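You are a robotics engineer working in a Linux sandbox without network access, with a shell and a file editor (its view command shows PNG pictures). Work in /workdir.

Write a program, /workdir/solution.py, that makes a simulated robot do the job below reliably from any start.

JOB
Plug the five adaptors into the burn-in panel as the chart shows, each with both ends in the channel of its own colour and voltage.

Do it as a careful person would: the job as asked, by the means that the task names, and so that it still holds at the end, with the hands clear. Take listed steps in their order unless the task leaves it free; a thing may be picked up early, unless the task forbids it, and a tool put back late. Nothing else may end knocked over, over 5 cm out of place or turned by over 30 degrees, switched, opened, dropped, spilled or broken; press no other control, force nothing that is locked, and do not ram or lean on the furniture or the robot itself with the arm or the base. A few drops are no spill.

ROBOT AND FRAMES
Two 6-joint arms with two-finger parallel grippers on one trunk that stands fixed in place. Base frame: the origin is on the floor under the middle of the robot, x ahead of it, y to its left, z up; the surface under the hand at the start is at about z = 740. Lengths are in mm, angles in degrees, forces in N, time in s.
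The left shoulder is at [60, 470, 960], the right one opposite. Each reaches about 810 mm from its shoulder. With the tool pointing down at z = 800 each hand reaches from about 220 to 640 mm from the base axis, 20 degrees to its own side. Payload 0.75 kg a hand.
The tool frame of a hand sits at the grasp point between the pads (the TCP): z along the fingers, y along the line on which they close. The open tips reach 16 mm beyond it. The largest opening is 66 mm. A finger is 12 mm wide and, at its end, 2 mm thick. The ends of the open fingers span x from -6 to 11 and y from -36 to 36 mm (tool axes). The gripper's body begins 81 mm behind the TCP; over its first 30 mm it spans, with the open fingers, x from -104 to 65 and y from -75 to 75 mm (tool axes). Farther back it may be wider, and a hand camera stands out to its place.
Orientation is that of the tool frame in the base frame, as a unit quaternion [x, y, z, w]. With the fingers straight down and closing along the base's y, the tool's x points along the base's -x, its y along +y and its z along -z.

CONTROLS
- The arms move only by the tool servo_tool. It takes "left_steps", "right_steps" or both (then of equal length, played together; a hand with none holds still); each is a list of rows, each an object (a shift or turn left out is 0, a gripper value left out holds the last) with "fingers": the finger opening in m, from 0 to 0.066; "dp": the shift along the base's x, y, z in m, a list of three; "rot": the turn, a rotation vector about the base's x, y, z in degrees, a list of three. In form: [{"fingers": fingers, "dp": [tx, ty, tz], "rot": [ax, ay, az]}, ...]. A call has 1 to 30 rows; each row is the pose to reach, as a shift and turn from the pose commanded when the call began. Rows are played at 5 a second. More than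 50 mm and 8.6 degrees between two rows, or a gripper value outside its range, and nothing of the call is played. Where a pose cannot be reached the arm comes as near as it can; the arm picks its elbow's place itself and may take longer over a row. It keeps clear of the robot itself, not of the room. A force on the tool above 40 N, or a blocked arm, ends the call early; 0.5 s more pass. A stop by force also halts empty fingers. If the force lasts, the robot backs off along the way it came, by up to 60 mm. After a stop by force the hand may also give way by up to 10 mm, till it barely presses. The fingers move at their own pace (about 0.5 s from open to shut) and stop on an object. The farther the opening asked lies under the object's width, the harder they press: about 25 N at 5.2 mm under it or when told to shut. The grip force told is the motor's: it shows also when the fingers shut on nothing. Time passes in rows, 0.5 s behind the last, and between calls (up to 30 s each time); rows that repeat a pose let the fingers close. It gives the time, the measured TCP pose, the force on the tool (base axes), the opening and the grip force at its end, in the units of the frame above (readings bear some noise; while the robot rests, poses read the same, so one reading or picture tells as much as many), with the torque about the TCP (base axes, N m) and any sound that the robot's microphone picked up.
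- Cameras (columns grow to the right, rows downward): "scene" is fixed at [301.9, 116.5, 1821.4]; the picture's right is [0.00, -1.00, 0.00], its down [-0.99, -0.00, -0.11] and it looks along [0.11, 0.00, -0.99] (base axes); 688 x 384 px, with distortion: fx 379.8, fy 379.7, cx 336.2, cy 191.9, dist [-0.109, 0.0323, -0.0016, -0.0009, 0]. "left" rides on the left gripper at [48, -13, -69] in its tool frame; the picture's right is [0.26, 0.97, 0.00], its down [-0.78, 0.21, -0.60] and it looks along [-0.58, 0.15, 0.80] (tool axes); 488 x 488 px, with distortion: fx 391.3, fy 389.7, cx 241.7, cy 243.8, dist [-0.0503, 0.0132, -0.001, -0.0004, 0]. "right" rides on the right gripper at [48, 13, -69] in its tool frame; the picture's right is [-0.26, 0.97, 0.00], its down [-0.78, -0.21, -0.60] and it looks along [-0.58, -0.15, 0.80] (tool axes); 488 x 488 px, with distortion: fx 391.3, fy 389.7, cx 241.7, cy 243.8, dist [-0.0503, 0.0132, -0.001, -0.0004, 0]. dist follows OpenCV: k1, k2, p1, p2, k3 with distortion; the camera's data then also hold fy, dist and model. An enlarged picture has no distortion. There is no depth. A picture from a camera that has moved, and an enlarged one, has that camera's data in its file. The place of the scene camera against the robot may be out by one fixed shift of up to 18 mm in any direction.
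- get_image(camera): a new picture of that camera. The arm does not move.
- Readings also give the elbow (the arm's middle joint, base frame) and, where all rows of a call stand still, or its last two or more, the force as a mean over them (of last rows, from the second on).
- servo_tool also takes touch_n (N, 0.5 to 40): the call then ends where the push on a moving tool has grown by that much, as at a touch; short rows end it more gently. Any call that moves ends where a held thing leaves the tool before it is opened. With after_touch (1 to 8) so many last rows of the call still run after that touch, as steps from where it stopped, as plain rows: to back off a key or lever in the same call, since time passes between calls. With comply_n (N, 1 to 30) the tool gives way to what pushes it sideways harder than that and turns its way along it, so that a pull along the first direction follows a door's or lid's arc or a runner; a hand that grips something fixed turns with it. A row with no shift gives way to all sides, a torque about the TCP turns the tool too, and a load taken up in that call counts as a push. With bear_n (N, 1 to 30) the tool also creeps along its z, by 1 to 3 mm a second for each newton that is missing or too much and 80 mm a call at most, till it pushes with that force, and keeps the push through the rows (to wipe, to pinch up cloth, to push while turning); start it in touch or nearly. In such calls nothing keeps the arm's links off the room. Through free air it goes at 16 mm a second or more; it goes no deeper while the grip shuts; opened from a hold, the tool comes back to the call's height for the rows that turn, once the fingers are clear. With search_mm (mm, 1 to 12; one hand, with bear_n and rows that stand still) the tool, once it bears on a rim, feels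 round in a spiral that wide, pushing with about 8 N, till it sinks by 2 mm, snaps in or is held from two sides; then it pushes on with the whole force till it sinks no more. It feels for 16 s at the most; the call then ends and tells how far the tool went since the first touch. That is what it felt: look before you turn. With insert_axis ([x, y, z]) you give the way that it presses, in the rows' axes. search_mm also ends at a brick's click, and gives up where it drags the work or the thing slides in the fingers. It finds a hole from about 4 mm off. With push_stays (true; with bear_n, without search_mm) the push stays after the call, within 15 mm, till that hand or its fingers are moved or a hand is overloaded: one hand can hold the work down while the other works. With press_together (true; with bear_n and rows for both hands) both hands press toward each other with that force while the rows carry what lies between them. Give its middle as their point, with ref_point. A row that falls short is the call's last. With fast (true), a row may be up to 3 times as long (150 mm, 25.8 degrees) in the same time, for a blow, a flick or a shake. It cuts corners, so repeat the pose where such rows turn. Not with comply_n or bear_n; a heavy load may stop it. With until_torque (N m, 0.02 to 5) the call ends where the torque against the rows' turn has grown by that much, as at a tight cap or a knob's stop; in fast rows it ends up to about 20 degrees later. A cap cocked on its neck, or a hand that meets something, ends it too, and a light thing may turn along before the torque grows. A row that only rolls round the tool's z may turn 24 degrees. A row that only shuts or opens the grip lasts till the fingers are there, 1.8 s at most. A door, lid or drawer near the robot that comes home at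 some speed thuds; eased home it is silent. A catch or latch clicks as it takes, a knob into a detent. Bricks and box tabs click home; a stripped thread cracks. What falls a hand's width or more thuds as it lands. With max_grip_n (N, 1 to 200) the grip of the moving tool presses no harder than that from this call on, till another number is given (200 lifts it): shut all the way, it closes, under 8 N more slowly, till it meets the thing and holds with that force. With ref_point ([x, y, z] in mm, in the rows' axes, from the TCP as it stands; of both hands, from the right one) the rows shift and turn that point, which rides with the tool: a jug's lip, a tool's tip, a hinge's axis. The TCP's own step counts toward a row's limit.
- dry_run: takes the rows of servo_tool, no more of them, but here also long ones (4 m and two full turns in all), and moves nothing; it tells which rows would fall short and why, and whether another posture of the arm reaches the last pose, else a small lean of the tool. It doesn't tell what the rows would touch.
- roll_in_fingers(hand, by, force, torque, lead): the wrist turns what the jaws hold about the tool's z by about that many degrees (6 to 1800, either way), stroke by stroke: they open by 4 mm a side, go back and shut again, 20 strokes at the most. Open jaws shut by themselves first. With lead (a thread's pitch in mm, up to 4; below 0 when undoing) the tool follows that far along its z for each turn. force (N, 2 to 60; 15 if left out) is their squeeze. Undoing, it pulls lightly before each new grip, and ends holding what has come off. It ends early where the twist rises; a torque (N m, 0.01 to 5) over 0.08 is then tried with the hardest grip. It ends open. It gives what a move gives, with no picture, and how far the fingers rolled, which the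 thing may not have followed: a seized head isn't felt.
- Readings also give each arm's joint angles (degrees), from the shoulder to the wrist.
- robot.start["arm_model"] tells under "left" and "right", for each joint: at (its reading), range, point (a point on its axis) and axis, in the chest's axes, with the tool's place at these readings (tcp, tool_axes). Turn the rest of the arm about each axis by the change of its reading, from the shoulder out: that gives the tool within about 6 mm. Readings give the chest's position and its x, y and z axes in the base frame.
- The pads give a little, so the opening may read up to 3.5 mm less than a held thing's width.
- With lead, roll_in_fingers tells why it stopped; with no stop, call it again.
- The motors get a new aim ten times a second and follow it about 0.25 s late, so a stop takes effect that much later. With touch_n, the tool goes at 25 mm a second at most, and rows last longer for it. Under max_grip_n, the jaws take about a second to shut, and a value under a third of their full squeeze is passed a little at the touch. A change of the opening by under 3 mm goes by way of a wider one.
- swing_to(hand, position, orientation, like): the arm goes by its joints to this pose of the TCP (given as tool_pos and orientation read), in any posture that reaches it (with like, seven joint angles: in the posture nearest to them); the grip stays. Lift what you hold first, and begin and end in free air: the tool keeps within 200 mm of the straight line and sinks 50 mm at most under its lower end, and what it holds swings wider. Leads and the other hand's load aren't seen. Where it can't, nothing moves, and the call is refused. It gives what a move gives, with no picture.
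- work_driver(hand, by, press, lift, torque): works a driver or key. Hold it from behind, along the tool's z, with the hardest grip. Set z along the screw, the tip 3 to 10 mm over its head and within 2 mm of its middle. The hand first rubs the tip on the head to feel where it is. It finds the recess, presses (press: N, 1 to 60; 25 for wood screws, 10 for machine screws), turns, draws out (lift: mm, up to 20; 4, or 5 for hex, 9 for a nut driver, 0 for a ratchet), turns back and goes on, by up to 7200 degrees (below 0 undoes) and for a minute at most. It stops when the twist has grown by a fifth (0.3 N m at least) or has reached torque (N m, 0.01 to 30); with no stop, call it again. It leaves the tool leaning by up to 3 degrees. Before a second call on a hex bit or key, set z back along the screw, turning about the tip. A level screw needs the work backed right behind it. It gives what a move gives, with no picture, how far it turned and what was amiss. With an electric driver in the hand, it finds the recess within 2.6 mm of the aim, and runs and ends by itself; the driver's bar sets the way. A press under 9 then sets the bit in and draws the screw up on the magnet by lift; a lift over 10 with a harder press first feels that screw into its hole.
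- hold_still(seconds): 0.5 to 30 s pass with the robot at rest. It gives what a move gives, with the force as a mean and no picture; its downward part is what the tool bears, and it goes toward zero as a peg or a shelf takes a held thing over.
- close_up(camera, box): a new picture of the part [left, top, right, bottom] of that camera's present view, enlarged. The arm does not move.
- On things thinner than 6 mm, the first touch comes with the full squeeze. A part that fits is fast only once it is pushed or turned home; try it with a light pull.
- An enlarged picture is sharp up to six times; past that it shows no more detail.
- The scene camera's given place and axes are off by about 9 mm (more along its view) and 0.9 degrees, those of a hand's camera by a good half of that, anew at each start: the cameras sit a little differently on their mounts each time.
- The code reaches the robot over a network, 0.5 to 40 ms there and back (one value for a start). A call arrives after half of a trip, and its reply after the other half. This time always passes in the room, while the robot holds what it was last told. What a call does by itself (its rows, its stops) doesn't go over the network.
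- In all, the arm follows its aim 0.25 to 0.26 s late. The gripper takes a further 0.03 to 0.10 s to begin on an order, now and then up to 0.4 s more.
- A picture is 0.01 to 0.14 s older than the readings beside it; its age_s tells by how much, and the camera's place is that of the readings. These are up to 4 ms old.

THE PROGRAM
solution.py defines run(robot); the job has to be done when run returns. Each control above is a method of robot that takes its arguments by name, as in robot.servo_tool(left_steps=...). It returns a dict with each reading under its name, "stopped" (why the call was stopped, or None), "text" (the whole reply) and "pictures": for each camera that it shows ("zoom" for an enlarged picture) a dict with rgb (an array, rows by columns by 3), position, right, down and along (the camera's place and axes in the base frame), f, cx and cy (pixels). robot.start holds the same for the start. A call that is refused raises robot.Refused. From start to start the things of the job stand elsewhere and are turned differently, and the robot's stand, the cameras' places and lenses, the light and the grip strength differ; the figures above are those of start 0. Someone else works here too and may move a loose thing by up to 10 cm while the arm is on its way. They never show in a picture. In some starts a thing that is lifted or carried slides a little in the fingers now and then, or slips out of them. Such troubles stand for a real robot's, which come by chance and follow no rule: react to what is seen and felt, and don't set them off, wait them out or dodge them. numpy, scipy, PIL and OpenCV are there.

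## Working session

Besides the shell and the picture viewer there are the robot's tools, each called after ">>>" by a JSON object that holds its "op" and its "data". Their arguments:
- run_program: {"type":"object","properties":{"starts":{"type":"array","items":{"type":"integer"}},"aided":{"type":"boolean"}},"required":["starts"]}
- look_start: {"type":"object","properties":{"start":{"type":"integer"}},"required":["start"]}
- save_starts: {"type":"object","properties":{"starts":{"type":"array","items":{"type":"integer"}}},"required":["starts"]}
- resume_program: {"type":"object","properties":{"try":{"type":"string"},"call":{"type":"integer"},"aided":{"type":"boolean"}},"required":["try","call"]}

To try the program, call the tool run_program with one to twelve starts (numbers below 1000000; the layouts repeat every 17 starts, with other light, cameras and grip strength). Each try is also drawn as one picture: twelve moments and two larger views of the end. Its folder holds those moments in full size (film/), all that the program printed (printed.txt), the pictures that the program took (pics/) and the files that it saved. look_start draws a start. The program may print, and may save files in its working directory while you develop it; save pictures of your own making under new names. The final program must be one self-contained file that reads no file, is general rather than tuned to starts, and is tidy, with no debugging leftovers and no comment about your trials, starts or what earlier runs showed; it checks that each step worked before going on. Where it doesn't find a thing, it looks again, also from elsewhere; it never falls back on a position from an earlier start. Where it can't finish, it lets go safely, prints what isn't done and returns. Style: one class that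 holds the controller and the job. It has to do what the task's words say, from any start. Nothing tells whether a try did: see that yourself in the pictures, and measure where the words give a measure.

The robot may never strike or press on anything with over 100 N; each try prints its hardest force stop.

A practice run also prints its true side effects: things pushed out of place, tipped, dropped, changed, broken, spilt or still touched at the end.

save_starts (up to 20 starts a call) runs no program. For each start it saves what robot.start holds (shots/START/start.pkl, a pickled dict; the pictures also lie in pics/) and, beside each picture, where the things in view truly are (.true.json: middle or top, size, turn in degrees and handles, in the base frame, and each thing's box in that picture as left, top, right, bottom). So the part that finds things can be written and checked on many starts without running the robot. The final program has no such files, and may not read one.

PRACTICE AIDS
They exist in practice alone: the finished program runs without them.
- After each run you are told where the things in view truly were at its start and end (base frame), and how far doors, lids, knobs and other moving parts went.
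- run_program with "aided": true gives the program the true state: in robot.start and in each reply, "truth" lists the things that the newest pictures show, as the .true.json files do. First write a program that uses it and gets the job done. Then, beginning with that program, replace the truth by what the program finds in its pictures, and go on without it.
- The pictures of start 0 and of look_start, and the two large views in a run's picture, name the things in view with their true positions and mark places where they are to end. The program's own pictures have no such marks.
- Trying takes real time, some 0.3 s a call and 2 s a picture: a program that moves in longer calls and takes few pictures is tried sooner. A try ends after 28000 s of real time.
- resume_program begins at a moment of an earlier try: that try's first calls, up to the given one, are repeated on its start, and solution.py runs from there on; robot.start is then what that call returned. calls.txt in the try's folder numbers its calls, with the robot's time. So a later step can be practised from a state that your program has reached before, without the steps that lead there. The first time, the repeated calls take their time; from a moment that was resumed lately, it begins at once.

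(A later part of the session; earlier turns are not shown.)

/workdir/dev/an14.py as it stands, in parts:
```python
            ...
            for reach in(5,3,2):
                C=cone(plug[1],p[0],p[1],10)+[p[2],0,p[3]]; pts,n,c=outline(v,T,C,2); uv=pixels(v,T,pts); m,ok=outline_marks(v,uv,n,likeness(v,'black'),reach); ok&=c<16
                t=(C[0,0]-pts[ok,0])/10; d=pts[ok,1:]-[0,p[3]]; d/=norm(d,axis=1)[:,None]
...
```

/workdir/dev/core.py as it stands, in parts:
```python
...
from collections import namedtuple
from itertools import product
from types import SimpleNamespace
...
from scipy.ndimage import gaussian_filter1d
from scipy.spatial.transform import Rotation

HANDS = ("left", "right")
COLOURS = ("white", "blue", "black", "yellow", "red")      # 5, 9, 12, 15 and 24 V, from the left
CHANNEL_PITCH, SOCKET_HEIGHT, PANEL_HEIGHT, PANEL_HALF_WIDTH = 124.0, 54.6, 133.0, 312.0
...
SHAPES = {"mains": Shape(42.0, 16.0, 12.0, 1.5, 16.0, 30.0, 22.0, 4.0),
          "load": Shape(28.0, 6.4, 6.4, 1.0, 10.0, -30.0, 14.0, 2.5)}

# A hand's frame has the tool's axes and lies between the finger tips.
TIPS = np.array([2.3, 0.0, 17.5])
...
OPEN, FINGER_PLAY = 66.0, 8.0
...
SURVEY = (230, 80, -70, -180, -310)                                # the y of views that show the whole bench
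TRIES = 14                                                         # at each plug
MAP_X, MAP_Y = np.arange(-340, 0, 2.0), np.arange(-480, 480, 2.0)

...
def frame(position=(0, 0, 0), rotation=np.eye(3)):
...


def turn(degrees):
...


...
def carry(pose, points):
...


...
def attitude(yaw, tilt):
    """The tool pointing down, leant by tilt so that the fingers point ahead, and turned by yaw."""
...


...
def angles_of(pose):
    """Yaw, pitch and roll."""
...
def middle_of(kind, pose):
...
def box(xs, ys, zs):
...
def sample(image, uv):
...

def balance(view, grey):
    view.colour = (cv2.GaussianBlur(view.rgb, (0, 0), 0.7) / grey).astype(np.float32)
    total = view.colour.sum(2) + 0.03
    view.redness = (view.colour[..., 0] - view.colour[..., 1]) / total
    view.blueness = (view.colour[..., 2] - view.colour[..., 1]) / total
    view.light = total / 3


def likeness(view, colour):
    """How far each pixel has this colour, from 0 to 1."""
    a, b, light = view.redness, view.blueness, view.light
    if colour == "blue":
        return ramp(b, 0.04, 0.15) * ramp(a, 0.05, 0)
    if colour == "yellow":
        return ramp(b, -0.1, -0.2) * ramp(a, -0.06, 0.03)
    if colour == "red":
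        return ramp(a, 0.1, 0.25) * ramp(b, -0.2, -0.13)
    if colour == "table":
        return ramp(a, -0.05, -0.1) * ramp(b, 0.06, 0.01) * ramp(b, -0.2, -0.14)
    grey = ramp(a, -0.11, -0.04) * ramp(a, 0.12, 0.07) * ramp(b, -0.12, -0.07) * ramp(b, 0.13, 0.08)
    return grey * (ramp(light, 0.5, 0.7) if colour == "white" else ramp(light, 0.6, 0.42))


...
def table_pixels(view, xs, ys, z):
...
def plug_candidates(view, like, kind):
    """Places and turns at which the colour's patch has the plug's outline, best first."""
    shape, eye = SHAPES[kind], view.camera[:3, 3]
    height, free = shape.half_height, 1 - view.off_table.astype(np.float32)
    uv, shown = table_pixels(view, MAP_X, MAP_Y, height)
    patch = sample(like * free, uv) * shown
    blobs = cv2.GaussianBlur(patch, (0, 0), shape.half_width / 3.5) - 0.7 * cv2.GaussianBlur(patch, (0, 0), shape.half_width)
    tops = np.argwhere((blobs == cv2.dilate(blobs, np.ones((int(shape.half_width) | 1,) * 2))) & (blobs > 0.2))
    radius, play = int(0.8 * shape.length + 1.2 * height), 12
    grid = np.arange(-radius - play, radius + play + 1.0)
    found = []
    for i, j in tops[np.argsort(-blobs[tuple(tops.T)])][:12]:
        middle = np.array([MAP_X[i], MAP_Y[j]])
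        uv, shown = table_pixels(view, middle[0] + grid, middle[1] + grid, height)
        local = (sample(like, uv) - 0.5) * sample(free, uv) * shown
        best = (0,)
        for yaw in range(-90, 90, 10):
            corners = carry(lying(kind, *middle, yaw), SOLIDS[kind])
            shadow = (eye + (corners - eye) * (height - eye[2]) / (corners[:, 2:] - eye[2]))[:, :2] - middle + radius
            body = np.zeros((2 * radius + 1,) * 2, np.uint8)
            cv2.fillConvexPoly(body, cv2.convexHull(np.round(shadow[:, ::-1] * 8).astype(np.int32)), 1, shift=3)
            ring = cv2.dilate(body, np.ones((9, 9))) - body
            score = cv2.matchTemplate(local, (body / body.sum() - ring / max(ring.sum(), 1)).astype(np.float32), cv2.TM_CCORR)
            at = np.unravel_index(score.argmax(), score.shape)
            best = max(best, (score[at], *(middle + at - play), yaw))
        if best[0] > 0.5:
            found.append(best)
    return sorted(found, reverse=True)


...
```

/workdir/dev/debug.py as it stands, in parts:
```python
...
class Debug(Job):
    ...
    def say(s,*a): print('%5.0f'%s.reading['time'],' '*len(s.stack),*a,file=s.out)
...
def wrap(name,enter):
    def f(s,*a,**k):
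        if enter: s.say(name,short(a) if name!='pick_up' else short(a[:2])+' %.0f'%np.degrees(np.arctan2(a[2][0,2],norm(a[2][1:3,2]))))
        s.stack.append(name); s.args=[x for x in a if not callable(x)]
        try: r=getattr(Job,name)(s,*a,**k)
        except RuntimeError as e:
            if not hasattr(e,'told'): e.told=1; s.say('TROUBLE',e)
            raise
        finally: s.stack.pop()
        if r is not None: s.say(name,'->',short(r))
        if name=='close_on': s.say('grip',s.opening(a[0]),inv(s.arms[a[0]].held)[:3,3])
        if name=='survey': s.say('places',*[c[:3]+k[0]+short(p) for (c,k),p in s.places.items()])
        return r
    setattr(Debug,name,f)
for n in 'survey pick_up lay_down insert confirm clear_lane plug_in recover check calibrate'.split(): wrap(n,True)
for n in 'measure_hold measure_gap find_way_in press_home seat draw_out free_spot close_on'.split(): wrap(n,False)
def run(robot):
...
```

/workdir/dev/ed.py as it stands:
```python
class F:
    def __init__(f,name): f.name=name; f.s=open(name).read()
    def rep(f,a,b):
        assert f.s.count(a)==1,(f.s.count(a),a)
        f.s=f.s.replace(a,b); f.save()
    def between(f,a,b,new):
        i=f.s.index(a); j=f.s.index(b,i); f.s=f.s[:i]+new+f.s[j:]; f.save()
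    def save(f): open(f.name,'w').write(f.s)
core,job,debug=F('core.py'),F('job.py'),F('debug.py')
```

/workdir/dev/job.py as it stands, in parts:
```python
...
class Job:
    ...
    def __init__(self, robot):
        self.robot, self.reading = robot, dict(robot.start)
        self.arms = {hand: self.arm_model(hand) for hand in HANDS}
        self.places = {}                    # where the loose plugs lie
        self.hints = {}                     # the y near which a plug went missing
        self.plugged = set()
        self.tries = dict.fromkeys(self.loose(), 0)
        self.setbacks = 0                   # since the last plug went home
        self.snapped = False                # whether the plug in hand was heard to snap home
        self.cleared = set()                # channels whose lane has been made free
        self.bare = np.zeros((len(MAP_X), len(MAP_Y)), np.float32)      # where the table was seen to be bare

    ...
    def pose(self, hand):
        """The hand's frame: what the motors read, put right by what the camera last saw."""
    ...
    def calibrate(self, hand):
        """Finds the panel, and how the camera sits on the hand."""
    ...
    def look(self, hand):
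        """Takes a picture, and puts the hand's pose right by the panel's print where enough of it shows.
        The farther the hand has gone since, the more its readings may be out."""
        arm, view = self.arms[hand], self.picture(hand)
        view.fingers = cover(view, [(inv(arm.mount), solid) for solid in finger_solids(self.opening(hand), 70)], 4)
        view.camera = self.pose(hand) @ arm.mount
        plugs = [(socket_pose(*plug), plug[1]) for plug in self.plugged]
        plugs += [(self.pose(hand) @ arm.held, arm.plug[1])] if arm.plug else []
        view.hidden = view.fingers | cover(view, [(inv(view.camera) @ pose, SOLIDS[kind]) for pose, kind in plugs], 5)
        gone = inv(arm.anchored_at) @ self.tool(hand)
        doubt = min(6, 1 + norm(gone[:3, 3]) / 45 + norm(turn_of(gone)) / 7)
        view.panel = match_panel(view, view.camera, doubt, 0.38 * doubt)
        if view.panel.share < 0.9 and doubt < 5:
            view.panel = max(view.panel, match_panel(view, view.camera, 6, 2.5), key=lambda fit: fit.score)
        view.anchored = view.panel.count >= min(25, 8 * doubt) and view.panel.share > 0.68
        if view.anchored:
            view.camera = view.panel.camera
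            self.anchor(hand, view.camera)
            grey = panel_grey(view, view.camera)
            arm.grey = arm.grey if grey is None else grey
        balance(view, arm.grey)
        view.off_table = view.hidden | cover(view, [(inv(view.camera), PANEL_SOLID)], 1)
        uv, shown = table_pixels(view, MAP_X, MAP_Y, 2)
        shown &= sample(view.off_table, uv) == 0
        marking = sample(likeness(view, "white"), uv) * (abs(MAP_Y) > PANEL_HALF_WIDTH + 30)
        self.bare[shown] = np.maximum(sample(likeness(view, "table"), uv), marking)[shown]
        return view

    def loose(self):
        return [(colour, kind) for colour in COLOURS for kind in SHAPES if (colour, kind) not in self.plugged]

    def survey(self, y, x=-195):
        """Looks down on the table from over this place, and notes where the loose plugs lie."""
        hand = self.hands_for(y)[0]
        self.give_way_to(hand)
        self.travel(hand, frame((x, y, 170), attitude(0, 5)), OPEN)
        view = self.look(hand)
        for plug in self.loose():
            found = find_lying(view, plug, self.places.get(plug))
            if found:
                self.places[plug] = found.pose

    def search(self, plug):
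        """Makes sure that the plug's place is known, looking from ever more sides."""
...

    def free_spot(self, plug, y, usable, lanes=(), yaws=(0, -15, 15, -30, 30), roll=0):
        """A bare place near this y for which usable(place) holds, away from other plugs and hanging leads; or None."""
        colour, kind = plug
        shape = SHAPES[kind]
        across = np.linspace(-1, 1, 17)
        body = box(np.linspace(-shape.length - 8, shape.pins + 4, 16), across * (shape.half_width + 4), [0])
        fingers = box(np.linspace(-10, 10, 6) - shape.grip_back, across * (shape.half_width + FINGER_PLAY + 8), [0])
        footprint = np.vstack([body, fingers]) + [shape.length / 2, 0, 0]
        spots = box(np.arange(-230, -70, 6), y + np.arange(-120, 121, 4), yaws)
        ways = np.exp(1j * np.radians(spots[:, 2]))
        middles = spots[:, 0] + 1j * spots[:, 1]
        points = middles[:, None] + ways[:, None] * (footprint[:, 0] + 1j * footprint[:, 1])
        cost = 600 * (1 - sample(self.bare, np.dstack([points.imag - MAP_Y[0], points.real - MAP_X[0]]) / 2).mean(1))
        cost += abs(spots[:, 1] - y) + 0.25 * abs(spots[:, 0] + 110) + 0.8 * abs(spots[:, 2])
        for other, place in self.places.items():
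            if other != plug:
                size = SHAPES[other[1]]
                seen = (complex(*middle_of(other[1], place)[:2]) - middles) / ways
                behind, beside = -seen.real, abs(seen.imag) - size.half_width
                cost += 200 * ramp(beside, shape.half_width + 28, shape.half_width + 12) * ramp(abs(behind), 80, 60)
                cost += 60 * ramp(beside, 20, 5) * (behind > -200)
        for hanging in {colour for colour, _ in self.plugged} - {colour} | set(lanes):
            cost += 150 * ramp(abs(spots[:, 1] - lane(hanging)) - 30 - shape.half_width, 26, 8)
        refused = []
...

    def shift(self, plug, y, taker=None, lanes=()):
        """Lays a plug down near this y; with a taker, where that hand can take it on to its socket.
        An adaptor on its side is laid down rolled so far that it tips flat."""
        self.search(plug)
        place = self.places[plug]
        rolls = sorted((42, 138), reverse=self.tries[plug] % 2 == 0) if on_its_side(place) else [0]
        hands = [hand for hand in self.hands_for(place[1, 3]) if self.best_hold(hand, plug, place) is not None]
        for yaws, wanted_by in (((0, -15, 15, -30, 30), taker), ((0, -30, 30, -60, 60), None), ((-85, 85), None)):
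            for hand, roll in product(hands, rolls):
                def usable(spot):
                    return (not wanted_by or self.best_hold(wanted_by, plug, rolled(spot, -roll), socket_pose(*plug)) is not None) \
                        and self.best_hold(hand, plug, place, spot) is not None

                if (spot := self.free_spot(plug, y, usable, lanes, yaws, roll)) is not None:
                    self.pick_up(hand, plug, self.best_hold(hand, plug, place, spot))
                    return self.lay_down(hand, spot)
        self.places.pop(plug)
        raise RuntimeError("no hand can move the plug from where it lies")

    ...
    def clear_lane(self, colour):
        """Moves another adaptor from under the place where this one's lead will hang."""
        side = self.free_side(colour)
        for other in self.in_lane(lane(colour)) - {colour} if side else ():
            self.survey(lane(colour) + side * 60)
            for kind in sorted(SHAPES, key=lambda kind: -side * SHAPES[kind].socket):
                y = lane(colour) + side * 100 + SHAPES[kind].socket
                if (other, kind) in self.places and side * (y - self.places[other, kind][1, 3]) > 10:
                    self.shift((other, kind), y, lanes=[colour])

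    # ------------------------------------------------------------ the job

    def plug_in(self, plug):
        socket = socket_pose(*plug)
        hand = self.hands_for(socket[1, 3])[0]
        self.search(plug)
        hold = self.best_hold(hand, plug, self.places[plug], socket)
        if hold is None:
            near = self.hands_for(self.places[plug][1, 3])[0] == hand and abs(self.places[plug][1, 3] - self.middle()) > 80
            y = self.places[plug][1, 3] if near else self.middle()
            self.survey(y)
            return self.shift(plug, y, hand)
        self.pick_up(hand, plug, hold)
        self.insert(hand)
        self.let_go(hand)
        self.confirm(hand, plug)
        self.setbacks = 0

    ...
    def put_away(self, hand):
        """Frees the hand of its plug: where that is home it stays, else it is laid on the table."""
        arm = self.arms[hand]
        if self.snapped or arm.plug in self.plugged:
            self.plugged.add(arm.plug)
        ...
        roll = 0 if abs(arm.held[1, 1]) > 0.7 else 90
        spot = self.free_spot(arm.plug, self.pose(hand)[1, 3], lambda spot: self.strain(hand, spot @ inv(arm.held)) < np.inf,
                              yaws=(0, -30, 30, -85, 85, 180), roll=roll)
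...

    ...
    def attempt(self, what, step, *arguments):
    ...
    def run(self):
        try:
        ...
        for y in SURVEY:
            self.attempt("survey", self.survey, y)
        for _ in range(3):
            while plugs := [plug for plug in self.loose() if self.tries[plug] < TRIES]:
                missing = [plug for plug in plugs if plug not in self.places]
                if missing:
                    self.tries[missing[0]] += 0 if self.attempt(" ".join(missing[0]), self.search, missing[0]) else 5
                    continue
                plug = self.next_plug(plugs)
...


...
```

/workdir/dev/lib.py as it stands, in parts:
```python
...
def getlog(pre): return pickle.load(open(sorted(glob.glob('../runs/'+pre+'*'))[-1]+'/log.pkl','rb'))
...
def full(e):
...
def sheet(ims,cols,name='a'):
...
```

```bash
cd /workdir/dev; cat > e.py <<'EOF'
from ed import *
import re
core.rep("MAP_X, MAP_Y = np.arange(-340, 0, 2.0), np.arange(-480, 480, 2.0)","MAP_X, MAP_Y = np.arange(-380, 0, 1.0), np.arange(-480, 480, 1.0)\nLEAD_LENGTH = 470.0")
core.between("def balance(view, grey):",'''    if colour == "blue":''','''def balance(view, grey):
    """Takes out the colour cast, and gives each pixel its tint: redness, blueness and light."""
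    view.colour = (cv2.GaussianBlur(view.rgb, (0, 0), 0.7) / grey).astype(np.float32)
    (red, green, blue), total = cv2.split(view.colour), view.colour.sum(2) + 0.03
    view.tints = np.dstack([(red - green) / total, (blue - green) / total, total / 3])


def likeness(tints, colour):
    """How far each pixel has this colour, from 0 to 1."""
    a, b, light = cv2.split(tints)
''')
core.s=core.s.replace("likeness(view, ","likeness(view.tints, "); core.save()
job.s=job.s.replace("likeness(view, ","likeness(view.tints, "); job.save()
core.rep("uv, shown = table_pixels(view, MAP_X, MAP_Y, height)","uv, shown = table_pixels(view, MAP_X[::2], MAP_Y[::2], height)")
core.rep("middle = np.array([MAP_X[i], MAP_Y[j]])","middle = np.array([MAP_X[2 * i], MAP_Y[2 * j]])")
core.rep("from scipy.spatial","from scipy.sparse import diags\nfrom scipy.sparse.csgraph import dijkstra\nfrom scipy.spatial")
core.rep("from itertools import product","from itertools import permutations, product")
job.rep('''        self.bare = np.zeros((len(MAP_X), len(MAP_Y)), np.float32)      # where the table was seen to be bare''',
'''        self.table = np.full((len(MAP_X), len(MAP_Y), 3), -1, np.float32)      # its tints, as last seen''')
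job.between('''        marking = sample(likeness(''','''        return view

    def loose''','''        self.table[shown] = sample(view.tints, uv)[shown]
''')
job.rep('''        cost = 600 * (1 - sample(self.bare, np.dstack([points.imag - MAP_Y[0], points.real - MAP_X[0]]) / 2).mean(1))''',
'''        marking = likeness(self.table, "white") * (abs(MAP_Y) > PANEL_HALF_WIDTH + 30)
        cost = 600 * (1 - on_map(np.maximum(likeness(self.table, "table"), marking), points).mean(1))''')
core.s+='''

# ---------------------------------------------------------------- leads

def on_map(image, points):
    """What a map of the table holds at points given as x + iy."""
    return sample(image, np.stack([points.imag - MAP_Y[0], points.real - MAP_X[0]], -1))


def trace_lead(table, colour, start, end):
    """The lead's course between two points, as x + iy: the way that keeps best to its colour."""
    own = cv2.GaussianBlur(likeness(table, colour), (0, 0), 0.8)
    cost = (0.2 + 10 * (1 - own) ** 2 + 15 * likeness(table, "table") * (1 - own)).ravel()
    steps = {1: 1, len(MAP_Y): 1, len(MAP_Y) - 1: 2 ** 0.5, len(MAP_Y) + 1: 2 ** 0.5}
    graph = diags([(cost[step:] + cost[:-step]) * length for step, length in steps.items()], list(steps))
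    first, last = (abs(MAP_X - x).argmin() * len(MAP_Y) + abs(MAP_Y - y).argmin() for x, y, _ in (start, end))
    cells, before = [first], dijkstra(graph, directed=False, indices=last, return_predecessors=True)[1]
    while cells[-1] != last:
        cells.append(before[cells[-1]])
    rows, columns = np.divmod(cells, len(MAP_Y))
    return gaussian_filter1d(MAP_X[rows] + 1j * MAP_Y[columns], 3, mode="nearest")


def crossings_of(table, colours, leads):
    """Where two leads cross: how far along each of them, and which of the two lies on top."""
    def straddles(lead, other):
        sides = ((other[None] - lead[:-1, None]) * np.diff(lead).conj()[:, None]).imag > 0
        return sides[:, 1:] != sides[:, :-1]

    along = np.argwhere(straddles(*leads) & straddles(*leads[::-1]).T)
    shares = [on_map(cv2.GaussianBlur(likeness(table, colour), (0, 0), 0.8), leads[0][along[:, 0]]) for colour in colours]
    return along, (shares[1] > shares[0]).astype(int)


def end_labels(along, tops):
    """Fox's colouring of two leads: a lead's label is mirrored in the other's wherever it passes under it.
    Gives the labels at the four ends.  The leads are unlinked if each has the same label at both its ends."""
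    dips = [np.sort(along[tops != lead, lead]) for lead in (0, 1)]
    firsts, count = (0, len(dips[0]) + 1), len(tops)
    system = np.zeros((count + 2,) * 2)
    for row, (at, top) in enumerate(zip(along, tops)):
        over, under = (firsts[lead] + np.searchsorted(dips[lead], at[lead]) for lead in (top, 1 - top))
        system[row, [under, under + 1, over]] = 1, 1, -2
    system[[count, count + 1], firsts] = 1
    return np.linalg.lstsq(system, np.eye(count + 2)[-1], rcond=None)[0][[0, firsts[1] - 1, firsts[1], -1]]


def link_after(labels, first, second):
    """How far two leads stay linked, their ends lying in a row with these labels, once the first end
    has been carried past the second, the second past the first, and both back to their places."""
    labels, side = list(labels), np.sign(second - first)
    for start, end in ((first, second), (second - side, second), (second - side, first)):
        step = 1 if end > start else -1
        for at in range(start, end, step):
            labels[at], labels[at + step] = 2 * labels[at] - labels[at + step], labels[at]
    return abs(labels[0] - labels[1])
'''
core.save()
EOF
python e.py; sed -i 's/likeness(v,/likeness(v.tints,/g' *.py; cat > p8.py <<'EOF'
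exec(open('lib.py').read())
import time
def mosaic(L):
    table=np.full((len(MAP_X),len(MAP_Y),3),-1,np.float32); rgb=np.zeros(table.shape,np.float32)
    for e in L:
        v=full(e); uv,shown=table_pixels(v,MAP_X,MAP_Y,2); shown&=sample(v.off_table,uv)==0
        table[shown]=sample(v.tints,uv)[shown]; rgb[shown]=sample(v.rgb,uv)[shown]
        yield e,table,rgb
ims=[]
for d in sys.argv[1:]:
    L=getlog(d)
    for e,table,rgb in mosaic(L):
        if e['tag']!='loops': continue
        pair=e['args']; P=e['places']; t=time.time()
        leads=[trace_lead(table,c,*(carry(P[c,k],(-SHAPES[k].length-12,0,0)) for k in SHAPES)) for c in pair]
        along,tops=crossings_of(table,pair,leads); lab=end_labels(along,tops)
        ends=[(c,k) for c in pair for k in SHAPES]; order=np.argsort([middle_of(p[1],P[p])[1] for p in ends])
        link=abs(lab[0]-lab[1])
        fix=[(ends[order[i]],ends[order[j]]) for i,j in permutations(range(4),2) if link_after(lab[order],i,j)<.01] if link>.01 else ''
        print(d,pair,[int(abs(np.diff(l)).sum()) for l in leads],[pair[t][:3] for t in tops],lab if link>.01 else '',fix)
        if len(tops):
            im=(255*(rgb.clip(0,255)/255)**.6)[::-1,::-1,::-1].astype(np.uint8).copy(); px=lambda z:(int(MAP_Y[-1]-z.imag),int(MAP_X[-1]-z.real))
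            for l in leads:
                for z in l[::5]: cv2.circle(im,px(z),0,(0,255,0),-1)
            for a,t in zip(along,tops): cv2.putText(im,pair[t][:3],px(leads[0][a[0]]),0,.4,(255,0,255),1)
            c=int(np.clip(px(np.mean(np.concatenate(leads)))[0],150,810)); im=im[:,c-150:c+150].copy(); cv2.putText(im,d[9:],(3,14),0,.5,(255,0,255),1); ims.append(im)
sheet(ims,6)
EOF
python p8.py 015_start{7,8,9,0,4,11,13,15,16,6,10} 015_start1/ 2>&1 | cut -c1-200
```

```text
015_start7 ('yellow', 'black') [405, 412] []  
015_start7 ('black', 'red') [411, 413] ['bla', 'red'] [-0.  2.  1. -1.] [(('black', 'load'), ('red', 'mains')), (('black', 'mains'), ('red', 'load')), (('red', 'mains'), ('black', 'mains'))]
015_start7 ('red', 'white') [411, 411] []  
015_start7 ('white', 'blue') [411, 407] []  
015_start8 ('yellow', 'black') [408, 92] []  
015_start8 ('black', 'red') [91, 412] []  
015_start8 ('red', 'white') [410, 410] ['red', 'whi'] [-0.  2.  1. -1.] [(('red', 'load'), ('white', 'mains')), (('red', 'mains'), ('white', 'load')), (('white', 'mains'), ('red', 'mains'))]
015_start8 ('white', 'blue') [411, 407] []  
015_start9 ('yellow', 'black') [93, 117] []  
015_start9 ('black', 'red') [411, 411] []  
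015_start9 ('red', 'white') [410, 411] ['whi', 'red'] [0.   0.67 1.   0.33] [(('red', 'load'), ('white', 'load')), (('white', 'load'), ('red', 'mains')), (('white', 'mains'), ('red', 'load'))]
015_start9 ('white', 'blue') [413, 407] []  
015_start0 ('yellow', 'black') [408, 109] []  
015_start0 ('black', 'red') [411, 410] ['red', 'red']  
015_start0 ('red', 'white') [411, 414] []  
015_start0 ('white', 'blue') [411, 405] ['blu', 'whi'] [0.   0.67 1.   0.33] [(('white', 'load'), ('blue', 'load')), (('blue', 'load'), ('white', 'mains')), (('blue', 'mains'), ('white', 'load'))]
015_start4 ('yellow', 'black') [379, 408] []  
015_start4 ('black', 'red') [409, 411] []  
015_start4 ('red', 'white') [409, 389] []  
015_start4 ('white', 'blue') [388, 406] ['whi', 'whi']  
Traceback (most recent call last):
  File "/workdir/dev/p8.py", line 15, in <module>
    leads=[trace_lead(table,c,*(carry(P[c,k],(-SHAPES[k].length-12,0,0)) for k in SHAPES)) for c in pair]
           ~~~~~~~~~~^^^^^^^^^^^^^^^^^^^^^^^^^^^^^^^^^^^^^^^^^^^^^^^^^^^^^^^^^^^^^^^^^^^^^
  File "/workdir/dev/p8.py", line 15, in <genexpr>
    leads=[trace_lead(table,c,*(carry(P[c,k],(-SHAPES[k].length-12,0,0)) for k in SHAPES)) for c in pair]
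                                      ~^^^^^
KeyError: ('black', 'mains')
```

```bash
cd /workdir/dev; cat > e.py <<'EOF'
from ed import *
core.rep("\nLEAD_LENGTH = 470.0","")
core.rep('''# A hand's frame has''','''LEAD_LENGTH = 410.0

# A part of the table: how far it reaches ahead of a point x, y and to its left, seen along yaw.
Area = namedtuple("Area", "y x yaw ahead left", defaults=(-110, 0, (-120, 40), (-120, 120)))

# A hand's frame has''')
core.rep("14.0, 2.5)}\n\nLEAD","14.0, 2.5)}\nLEAD")
job.rep('''    def survey(self, y, x=-195):''','''    def survey(self, y, x=-195, z=170, tilt=5):''')
job.rep("frame((x, y, 170), attitude(0, 5))","frame((x, y, z), attitude(0, tilt))")
job.between('''    def free_spot(''','''        for other, place in self.places.items():
            if other != plug:''','''    def free_spot(self, plug, area, usable, lanes=(), yaws=(0, -15, 15, -30, 30), roll=0):
        """A bare place in the area for which usable(place) holds, away from other plugs and hanging leads; or None."""
        colour, kind = plug
        shape = SHAPES[kind]
        across = np.linspace(-1, 1, 17)
        body = box(np.linspace(-shape.length - 8, shape.pins + 4, 16), across * (shape.half_width + 4), [0])
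        fingers = box(np.linspace(-10, 10, 6) - shape.grip_back, across * (shape.half_width + FINGER_PLAY + 8), [0])
        footprint = np.vstack([body, fingers]) + [shape.length / 2, 0, 0]
        steps = box(np.arange(*area.ahead, 6), np.arange(*area.left, 4), yaws)
        spots = carry(frame((area.x, area.y, area.yaw), turn((0, 0, area.yaw))), steps)
        middles, ways = spots[:, 0] + 1j * spots[:, 1], np.exp(1j * np.radians(spots[:, 2]))
        points = middles[:, None] + ways[:, None] * (footprint[:, 0] + 1j * footprint[:, 1])
        marking = likeness(self.table, "white") * (abs(MAP_Y) > PANEL_HALF_WIDTH + 30)
        cost = 600 * (1 - on_map(np.maximum(likeness(self.table, "table"), marking), points).mean(1))
        cost += abs(steps) @ [0.25, 1, 0.8] + 10 * np.maximum(spots[:, 0] + 72, 0)
''')
job.rep('''    def shift(self, plug, y, taker=None, lanes=()):
        """Lays a plug down near this y;''','''    def shift(self, plug, area, taker=None, lanes=()):
        """Lays a plug down in the area;''')
job.rep("self.free_spot(plug, y, usable, lanes, yaws, roll)","self.free_spot(plug, area, usable, lanes, yaws, roll)")
job.rep("self.shift((other, kind), y, lanes=[colour])","self.shift((other, kind), Area(y), lanes=[colour])")
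job.rep("self.shift(plug, y, hand)","self.shift(plug, Area(y), hand)")
job.rep("self.free_spot(arm.plug, self.pose(hand)[1, 3], ","self.free_spot(arm.plug, Area(self.pose(hand)[1, 3]), ")
job.rep('''    # ------------------------------------------------------------ the job
''','''    # ------------------------------------------------------------ parting leads that are linked like a chain

    def lead(self, colour):
        """The lead's course on the table, or None where it has not been seen from end to end."""
        for kind in SHAPES:
            self.search((colour, kind))
        lead = trace_lead(self.table, colour, *(carry(self.places[colour, kind], (-shape.length - 12, 0, 0)) for kind, shape in SHAPES.items()))
        return lead if abs(abs(np.diff(lead)).sum() - LEAD_LENGTH) < 35 else None

    def view_lead(self, colour):
        for kind in SHAPES:
            self.search((colour, kind))
        y = np.mean([carry(self.places[colour, kind], (-170, 0, 0))[1] for kind in SHAPES])
        for x, aside, tilt in ((-255, 0, -16), (-280, 0, -28), (-250, 70, -16), (-250, -70, -16)):
            self.survey(y + aside, x, 205, tilt)
            if self.lead(colour) is not None:
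                break

    def ends_to_swap(self, pair):
        """The two plugs which part the leads when they are carried round each other; None for leads that are not linked."""
        leads = [self.lead(colour) for colour in pair]
        if any(lead is None for lead in leads):
            return None
        labels = dict(zip(product(pair, SHAPES), end_labels(*crossings_of(self.table, pair, leads))))
        ends = sorted(labels, key=lambda plug: middle_of(plug[1], self.places[plug])[1])
        row = [labels[plug] for plug in ends]
        link, _, first, second = min((round(link_after(row, i, j), 3), abs(i - j), i, j) for i, j in permutations(range(4), 2))
        return (ends[first], ends[second]) if ends[0][0] == ends[1][0] and link < abs(row[0] - row[1]) - 0.01 else None

    def carry_round(self, first, second):
        """Lays the first plug beyond the second and the second beyond the first, then puts both back."""
        def area(plug, yaw, ahead, left):
            x, y, _ = middle_of(plug[1], self.places[plug])
            return Area(y, x, yaw, ahead, sorted(left))

        def beyond(plug, other):
            self.search(other)
            self.shift(plug, area(other, homes[second].yaw, (-72, 30), (30 * side, 160 * side)))

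        homes = {plug: area(plug, angles_of(self.places[plug])[0], (-24, 13), (-12, 13)) for plug in (first, second)}
        side = np.sign(homes[second].y - homes[first].y)
        for step, plug, where in ((beyond, first, second), (beyond, second, first), *((self.shift, *home) for home in homes.items())):
            if not any(self.attempt(" ".join(plug), step, plug, where) for _ in range(3)):
                raise RuntimeError("the plug cannot be carried round the other")

    def part_leads(self, pair):
        for _ in range(2):
            if ends := self.ends_to_swap(pair):
                self.carry_round(*ends)
                for colour in pair:
                    self.view_lead(colour)
            else:
                break

    # ------------------------------------------------------------ the job
''')
job.rep('''            self.attempt("survey", self.survey, y)
''','''            self.attempt("survey", self.survey, y)
        colours = sorted(COLOURS, key=lambda colour: self.places.get((colour, "mains"), np.eye(4))[1, 3])
        for count, colour in enumerate(colours):
            self.attempt(colour + " lead", self.view_lead, colour)
            for other in colours[max(count - 2, 0):count]:
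                self.attempt(f"{colour} and {other} leads", self.part_leads, (colour, other))
''')
debug.rep("'survey pick_up","'carry_round view_lead survey pick_up")
debug.rep("'measure_hold measure_gap","'ends_to_swap measure_hold measure_gap")
debug.rep("        if name=='survey': s.say('places'","        if name=='survey' and len(s.stack)<1: s.say('places'")
EOF
python e.py; cat > x_loops.py <<'EOF'


def EXPERIMENT(j):
    for hand in HANDS: j.calibrate(hand)
    for y in SURVEY: j.survey(y)
    colours = sorted(COLOURS, key=lambda colour: j.places.get((colour, "mains"), np.eye(4))[1, 3])
    for count, colour in enumerate(colours):
        j.attempt(colour + " lead", j.view_lead, colour)
        for other in colours[max(count - 2, 0):count]:
            j.attempt(f"{colour} and {other} leads", j.part_leads, (colour, other))
EOF
cat core.py job.py debug.py x_loops.py > ../solution.py; python lint.py; sed -i 's/for d in sys.argv\[1:\]:/for d in sys.argv[1:]:/; s/        leads=\[trace_lead/        if any((c,k) not in P for c in pair for k in SHAPES): print("missing"); continue\n        leads=[trace_lead/' p8.py; python p8.py 015_start{7,8,9,0,4,11,13,15,16,6,10,1} 2>&1 | grep -v '\[\]' | cut -c1-200
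```

```text
undefined set()
no attr set()
unused {'npic', '_'}
015_start7 ('black', 'red') [411, 413] ['bla', 'red'] [-0.  2.  1. -1.] [(('black', 'load'), ('red', 'mains')), (('black', 'mains'), ('red', 'load')), (('red', 'mains'), ('black', 'mains'))]
015_start8 ('red', 'white') [410, 410] ['red', 'whi'] [-0.  2.  1. -1.] [(('red', 'load'), ('white', 'mains')), (('red', 'mains'), ('white', 'load')), (('white', 'mains'), ('red', 'mains'))]
015_start9 ('red', 'white') [410, 411] ['whi', 'red'] [0.   0.67 1.   0.33] [(('red', 'load'), ('white', 'load')), (('white', 'load'), ('red', 'mains')), (('white', 'mains'), ('red', 'load'))]
015_start0 ('black', 'red') [411, 410] ['red', 'red']  
015_start0 ('white', 'blue') [411, 405] ['blu', 'whi'] [0.   0.67 1.   0.33] [(('white', 'load'), ('blue', 'load')), (('blue', 'load'), ('white', 'mains')), (('blue', 'mains'), ('white', 'load'))]
015_start4 ('white', 'blue') [388, 406] ['whi', 'whi']  
missing
missing
015_start11 ('red', 'white') [410, 409] ['whi', 'whi']  
015_start13 ('red', 'white') [412, 411] ['whi', 'red', 'red', 'whi']  
missing
missing
015_start16 ('black', 'red') [408, 410] ['bla', 'bla']  
015_start1 ('black', 'red') [408, 410] ['bla', 'bla']  
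```

View /workdir/v/a.png

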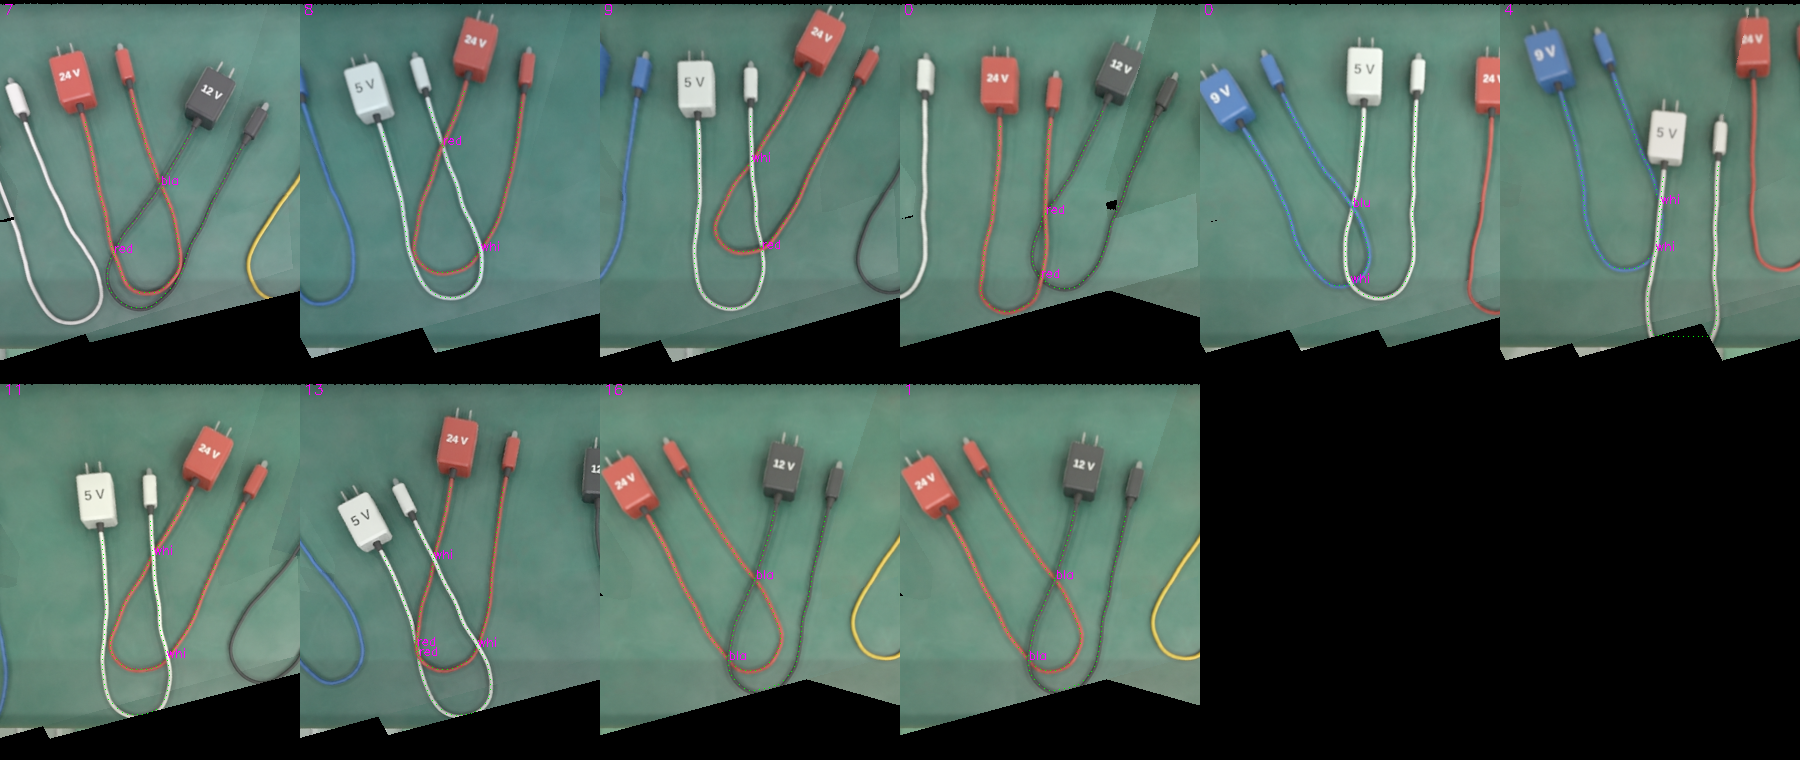

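>>> {"op": "run_program", "data": {"starts": [7,8,9,0,15]}}

```text
start 7: the program ran to its end; ended at 106 s after 83 calls; force stops 0; side effects: none; picture: runs/016_start7/film.png
truly, at the start (base frame, mm): adaptor lead middle [302.0, 184.0, 743.0]; mains adaptor middle [411.0, 257.0, 752.0], turned -66.0 degrees; barrel plug middle [441.0, 214.0, 746.0], turned -71.0 degrees; adaptor lead middle [307.0, 356.0, 743.0]; mains adaptor middle [441.0, 370.0, 752.0], turned -96.0 degrees; barrel plug middle [439.0, 318.0, 746.0], turned -96.0 degrees; adaptor lead middle [312.0, 64.0, 743.0]; mains adaptor middle [441.0, 21.0, 752.0], turned -119.0 degrees; barrel plug middle [418.0, -25.0, 746.0], turned -120.0 degrees; adaptor lead middle [320.0, -77.0, 743.0]; mains adaptor middle [449.0, -115.0, 752.0], turned -118.0 degrees; barrel plug middle [428.0, -163.0, 746.0], turned -118.0 degrees; adaptor lead middle [336.0, 97.0, 744.0]; mains adaptor middle [457.0, 157.0, 752.0], turned -76.0 degrees; barrel plug middle [474.0, 108.0, 746.0], turned -76.0 degrees; bus bar middle [358.0, -375.0, 755.0], turned -90.0 degrees
truly, at the end (base frame, mm): adaptor lead middle [302.0, 184.0, 743.0]; mains adaptor middle [411.0, 257.0, 752.0], turned -66.0 degrees; barrel plug middle [440.0, 214.0, 746.0], turned -71.0 degrees; adaptor lead middle [307.0, 356.0, 743.0]; mains adaptor middle [441.0, 370.0, 752.0], turned -96.0 degrees; barrel plug middle [439.0, 318.0, 746.0], turned -96.0 degrees; adaptor lead middle [296.0, 47.0, 744.0]; mains adaptor middle [425.0, 45.0, 752.0], turned -86.0 degrees; barrel plug middle [418.0, -25.0, 746.0], turned -119.0 degrees; adaptor lead middle [320.0, -77.0, 743.0]; mains adaptor middle [449.0, -115.0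, 752.0], turned -118.0 degrees; barrel plug middle [428.0, -163.0, 746.0], turned -118.0 degrees; adaptor lead middle [332.0, 94.0, 746.0]; mains adaptor middle [456.0, 162.0, 752.0], turned -75.0 degrees; barrel plug middle [456.0, 106.0, 746.0], turned -91.0 degrees; bus bar middle [358.0, -375.0, 755.0], turned -90.0 degrees

start 8: the program ran to its end; ended at 110 s after 84 calls; force stops 0; side effects: none; picture: runs/016_start8/film.png
truly, at the start (base frame, mm): adaptor lead middle [328.0, 219.0, 744.0]; mains adaptor middle [447.0, 282.0, 752.0], turned -73.0 degrees; barrel plug middle [465.0, 233.0, 746.0], turned -74.0 degrees; adaptor lead middle [323.0, 344.0, 743.0]; mains adaptor middle [443.0, 404.0, 752.0], turned -75.0 degrees; barrel plug middle [460.0, 355.0, 746.0], turned -75.0 degrees; adaptor lead middle [299.0, -47.0, 743.0]; mains adaptor middle [424.0, 1.0, 752.0], turned -81.0 degrees; barrel plug middle [437.0, -50.0, 746.0], turned -81.0 degrees; adaptor lead middle [327.0, -190.0, 743.0]; mains adaptor middle [440.0, -116.0, 752.0], turned -69.0 degrees; barrel plug middle [462.0, -163.0, 746.0], turned -69.0 degrees; adaptor lead middle [350.0, 186.0, 744.0]; mains adaptor middle [488.0, 176.0, 752.0], turned -107.0 degrees; barrel plug middle [470.0, 127.0, 746.0], turned -97.0 degrees; bus bar middle [358.0, -375.0, 755.0], turned -90.0 degrees
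truly, at the end (base frame, mm): adaptor lead middle [336.0, 200.0, 745.0]; mains adaptor middle [445.0, 289.0, 752.0], turned -68.0 degrees; barrel plug middle [464.0, 235.0, 747.0], turned -70.0 degrees; adaptor lead middle [323.0, 344.0, 743.0]; mains adaptor middle [443.0, 404.0, 752.0], turned -75.0 degrees; barrel plug middle [460.0, 355.0, 746.0], turned -75.0 degrees; adaptor lead middle [299.0, -47.0, 743.0]; mains adaptor middle [424.0, 1.0, 752.0], turned -81.0 degrees; barrel plug middle [437.0, -50.0, 746.0], turned -81.0 degrees; adaptor lead middle [327.0, -190.0, 743.0]; mains adaptor middle [440.0, -116.0, 752.0], turned -69.0 degrees; barrel plug middle [462.0, -163.0, 746.0], turned -69.0 degrees; adaptor lead middle [344.0, 186.0, 744.0]; mains adaptor middle [476.0, 174.0, 752.0], turned -111.0 degrees; barrel plug middle [470.0, 128.0, 746.0], turned -108.0 degrees; bus bar middle [358.0, -375.0, 755.0], turned -90.0 degrees

start 9: the program ran to its end; ended at 95 s after 85 calls; force stops 0; side effects: none; picture: runs/016_start9/film.png
truly, at the start (base frame, mm): adaptor lead middle [320.0, 254.0, 744.0]; mains adaptor middle [451.0, 283.0, 752.0], turned -89.0 degrees; barrel plug middle [456.0, 231.0, 746.0], turned -90.0 degrees; adaptor lead middle [339.0, 391.0, 743.0]; mains adaptor middle [473.0, 390.0, 752.0], turned -102.0 degrees; barrel plug middle [466.0, 338.0, 746.0], turned -102.0 degrees; adaptor lead middle [331.0, 68.0, 743.0]; mains adaptor middle [463.0, 38.0, 752.0], turned -115.0 degrees; barrel plug middle [444.0, -11.0, 746.0], turned -115.0 degrees; adaptor lead middle [286.0, -176.0, 743.0]; mains adaptor middle [390.0, -91.0, 752.0], turned -62.0 degrees; barrel plug middle [418.0, -135.0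, 746.0], turned -62.0 degrees; adaptor lead middle [367.0, 204.0, 744.0]; mains adaptor middle [494.0, 162.0, 752.0], turned -118.0 degrees; barrel plug middle [473.0, 114.0, 746.0], turned -120.0 degrees
truly, at the end (base frame, mm): adaptor lead middle [298.0, 245.0, 744.0]; mains adaptor middle [451.0, 283.0, 752.0], turned -89.0 degrees; barrel plug middle [390.0, 127.0, 747.0], turned -126.0 degrees; adaptor lead middle [339.0, 391.0, 743.0]; mains adaptor middle [473.0, 390.0, 752.0], turned -102.0 degrees; barrel plug middle [466.0, 338.0, 746.0], turned -102.0 degrees; adaptor lead middle [331.0, 68.0, 743.0]; mains adaptor middle [463.0, 38.0, 752.0], turned -115.0 degrees; barrel plug middle [444.0, -11.0, 746.0], turned -115.0 degrees; adaptor lead middle [286.0, -176.0, 743.0]; mains adaptor middle [390.0, -91.0, 752.0], turned -62.0 degrees; barrel plug middle [418.0, -135.0, 746.0], turned -62.0 degrees; adaptor lead middle [349.0, 197.0, 743.0]; mains adaptor middle [426.0, 137.0, 757.0], turned -161.0 degrees; barrel plug middle [473.0, 114.0, 748.0], turned -118.0 degrees; bus bar middle [358.0, -375.0, 755.0], turned -90.0 degrees
white load: stopped in row 2 (left hand): the arm was blocked; the commanded pose is now the measured one
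white load: the fingers shut to 0.0 mm, not on the plug
white load: the fingers shut to 0.0 mm, not on the plug
white and red leads: the plug cannot be carried round the other

start 0: the program ran to its end; ended at 103 s after 85 calls; force stops 0; side effects: none; picture: runs/016_start0/film.png
truly, at the start (base frame, mm): adaptor lead middle [330.0, 246.0, 744.0]; mains adaptor middle [463.0, 264.0, 752.0], turned -92.0 degrees; barrel plug middle [464.0, 212.0, 746.0], turned -93.0 degrees; adaptor lead middle [336.0, 315.0, 744.0]; mains adaptor middle [439.0, 401.0, 752.0], turned -59.0 degrees; barrel plug middle [468.0, 357.0, 746.0], turned -65.0 degrees; adaptor lead middle [334.0, 52.0, 743.0]; mains adaptor middle [465.0, 21.0, 752.0], turned -114.0 degrees; barrel plug middle [446.0, -28.0, 746.0], turned -116.0 degrees; adaptor lead middle [290.0, -140.0, 743.0]; mains adaptor middle [411.0, -82.0, 752.0], turned -76.0 degrees; barrel plug middle [427.0, -131.0, 746.0], turned -76.0 degrees; adaptor lead middle [317.0, 123.0, 744.0]; mains adaptor middle [455.0, 137.0, 752.0], turned -92.0 degrees; barrel plug middle [447.0, 86.0, 746.0], turned -97.0 degrees
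truly, at the end (base frame, mm): adaptor lead middle [341.0, 281.0, 745.0]; mains adaptor middle [467.0, 263.0, 752.0], turned -92.0 degrees; barrel plug middle [461.0, 213.0, 746.0], turned -96.0 degrees; adaptor lead middle [325.0, 315.0, 743.0]; mains adaptor middle [438.0, 402.0, 752.0], turned -63.0 degrees; barrel plug middle [445.0, 347.0, 746.0], turned -55.0 degrees; adaptor lead middle [334.0, 52.0, 743.0]; mains adaptor middle [465.0, 21.0, 752.0], turned -114.0 degrees; barrel plug middle [446.0, -28.0, 746.0], turned -116.0 degrees; adaptor lead middle [290.0, -140.0, 743.0]; mains adaptor middle [411.0, -82.0, 752.0], turned -76.0 degrees; barrel plug middle [427.0, -131.0, 746.0], turned -76.0 degrees; adaptor lead middle [317.0, 126.0, 744.0]; mains adaptor middle [453.0, 137.0, 752.0], turned -94.0 degrees; barrel plug middle [447.0, 86.0, 746.0], turned -97.0 degrees; bus bar middle [358.0, -375.0, 755.0], turned -90.0 degrees

start 15: the program ran to its end; ended at 117 s after 84 calls; force stops 0; side effects: none; picture: runs/016_start15/film.png
truly, at the start (base frame, mm): adaptor lead middle [358.0, 270.0, 743.0]; mains adaptor middle [489.0, 303.0, 752.0], turned -87.0 degrees; barrel plug middle [495.0, 251.0, 746.0], turned -88.0 degrees; adaptor lead middle [366.0, 445.0, 743.0]; mains adaptor middle [494.0, 406.0, 752.0], turned -118.0 degrees; barrel plug middle [473.0, 359.0, 746.0], turned -118.0 degrees; adaptor lead middle [345.0, -56.0, 744.0]; mains adaptor middle [434.0, 45.0, 752.0], turned -53.0 degrees; barrel plug middle [468.0, 6.0, 746.0], turned -53.0 degrees; adaptor lead middle [308.0, -110.0, 743.0]; mains adaptor middle [442.0, -110.0, 752.0], turned -100.0 degrees; barrel plug middle [436.0, -162.0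, 746.0], turned -100.0 degrees; adaptor lead middle [341.0, 152.0, 743.0]; mains adaptor middle [469.0, 195.0, 752.0], turned -83.0 degrees; barrel plug middle [479.0, 144.0, 746.0], turned -83.0 degrees
truly, at the end (base frame, mm): adaptor lead middle [358.0, 270.0, 743.0]; mains adaptor middle [489.0, 303.0, 752.0], turned -87.0 degrees; barrel plug middle [495.0, 251.0, 746.0], turned -88.0 degrees; adaptor lead middle [366.0, 445.0, 743.0]; mains adaptor middle [494.0, 406.0, 752.0], turned -118.0 degrees; barrel plug middle [473.0, 359.0, 746.0], turned -118.0 degrees; adaptor lead middle [324.0, -39.0, 745.0]; mains adaptor middle [434.0, 45.0, 752.0], turned -54.0 degrees; barrel plug middle [453.0, -7.0, 746.0], turned -81.0 degrees; adaptor lead middle [301.0, -104.0, 743.0]; mains adaptor middle [425.0, -93.0, 752.0], turned -115.0 degrees; barrel plug middle [436.0, -162.0, 746.0], turned -100.0 degrees; adaptor lead middle [341.0, 152.0, 743.0]; mains adaptor middle [469.0, 195.0, 752.0], turned -83.0 degrees; barrel plug middle [479.0, 144.0, 746.0], turned -83.0 degrees; bus bar middle [358.0, -375.0, 755.0], turned -90.0 degrees
```

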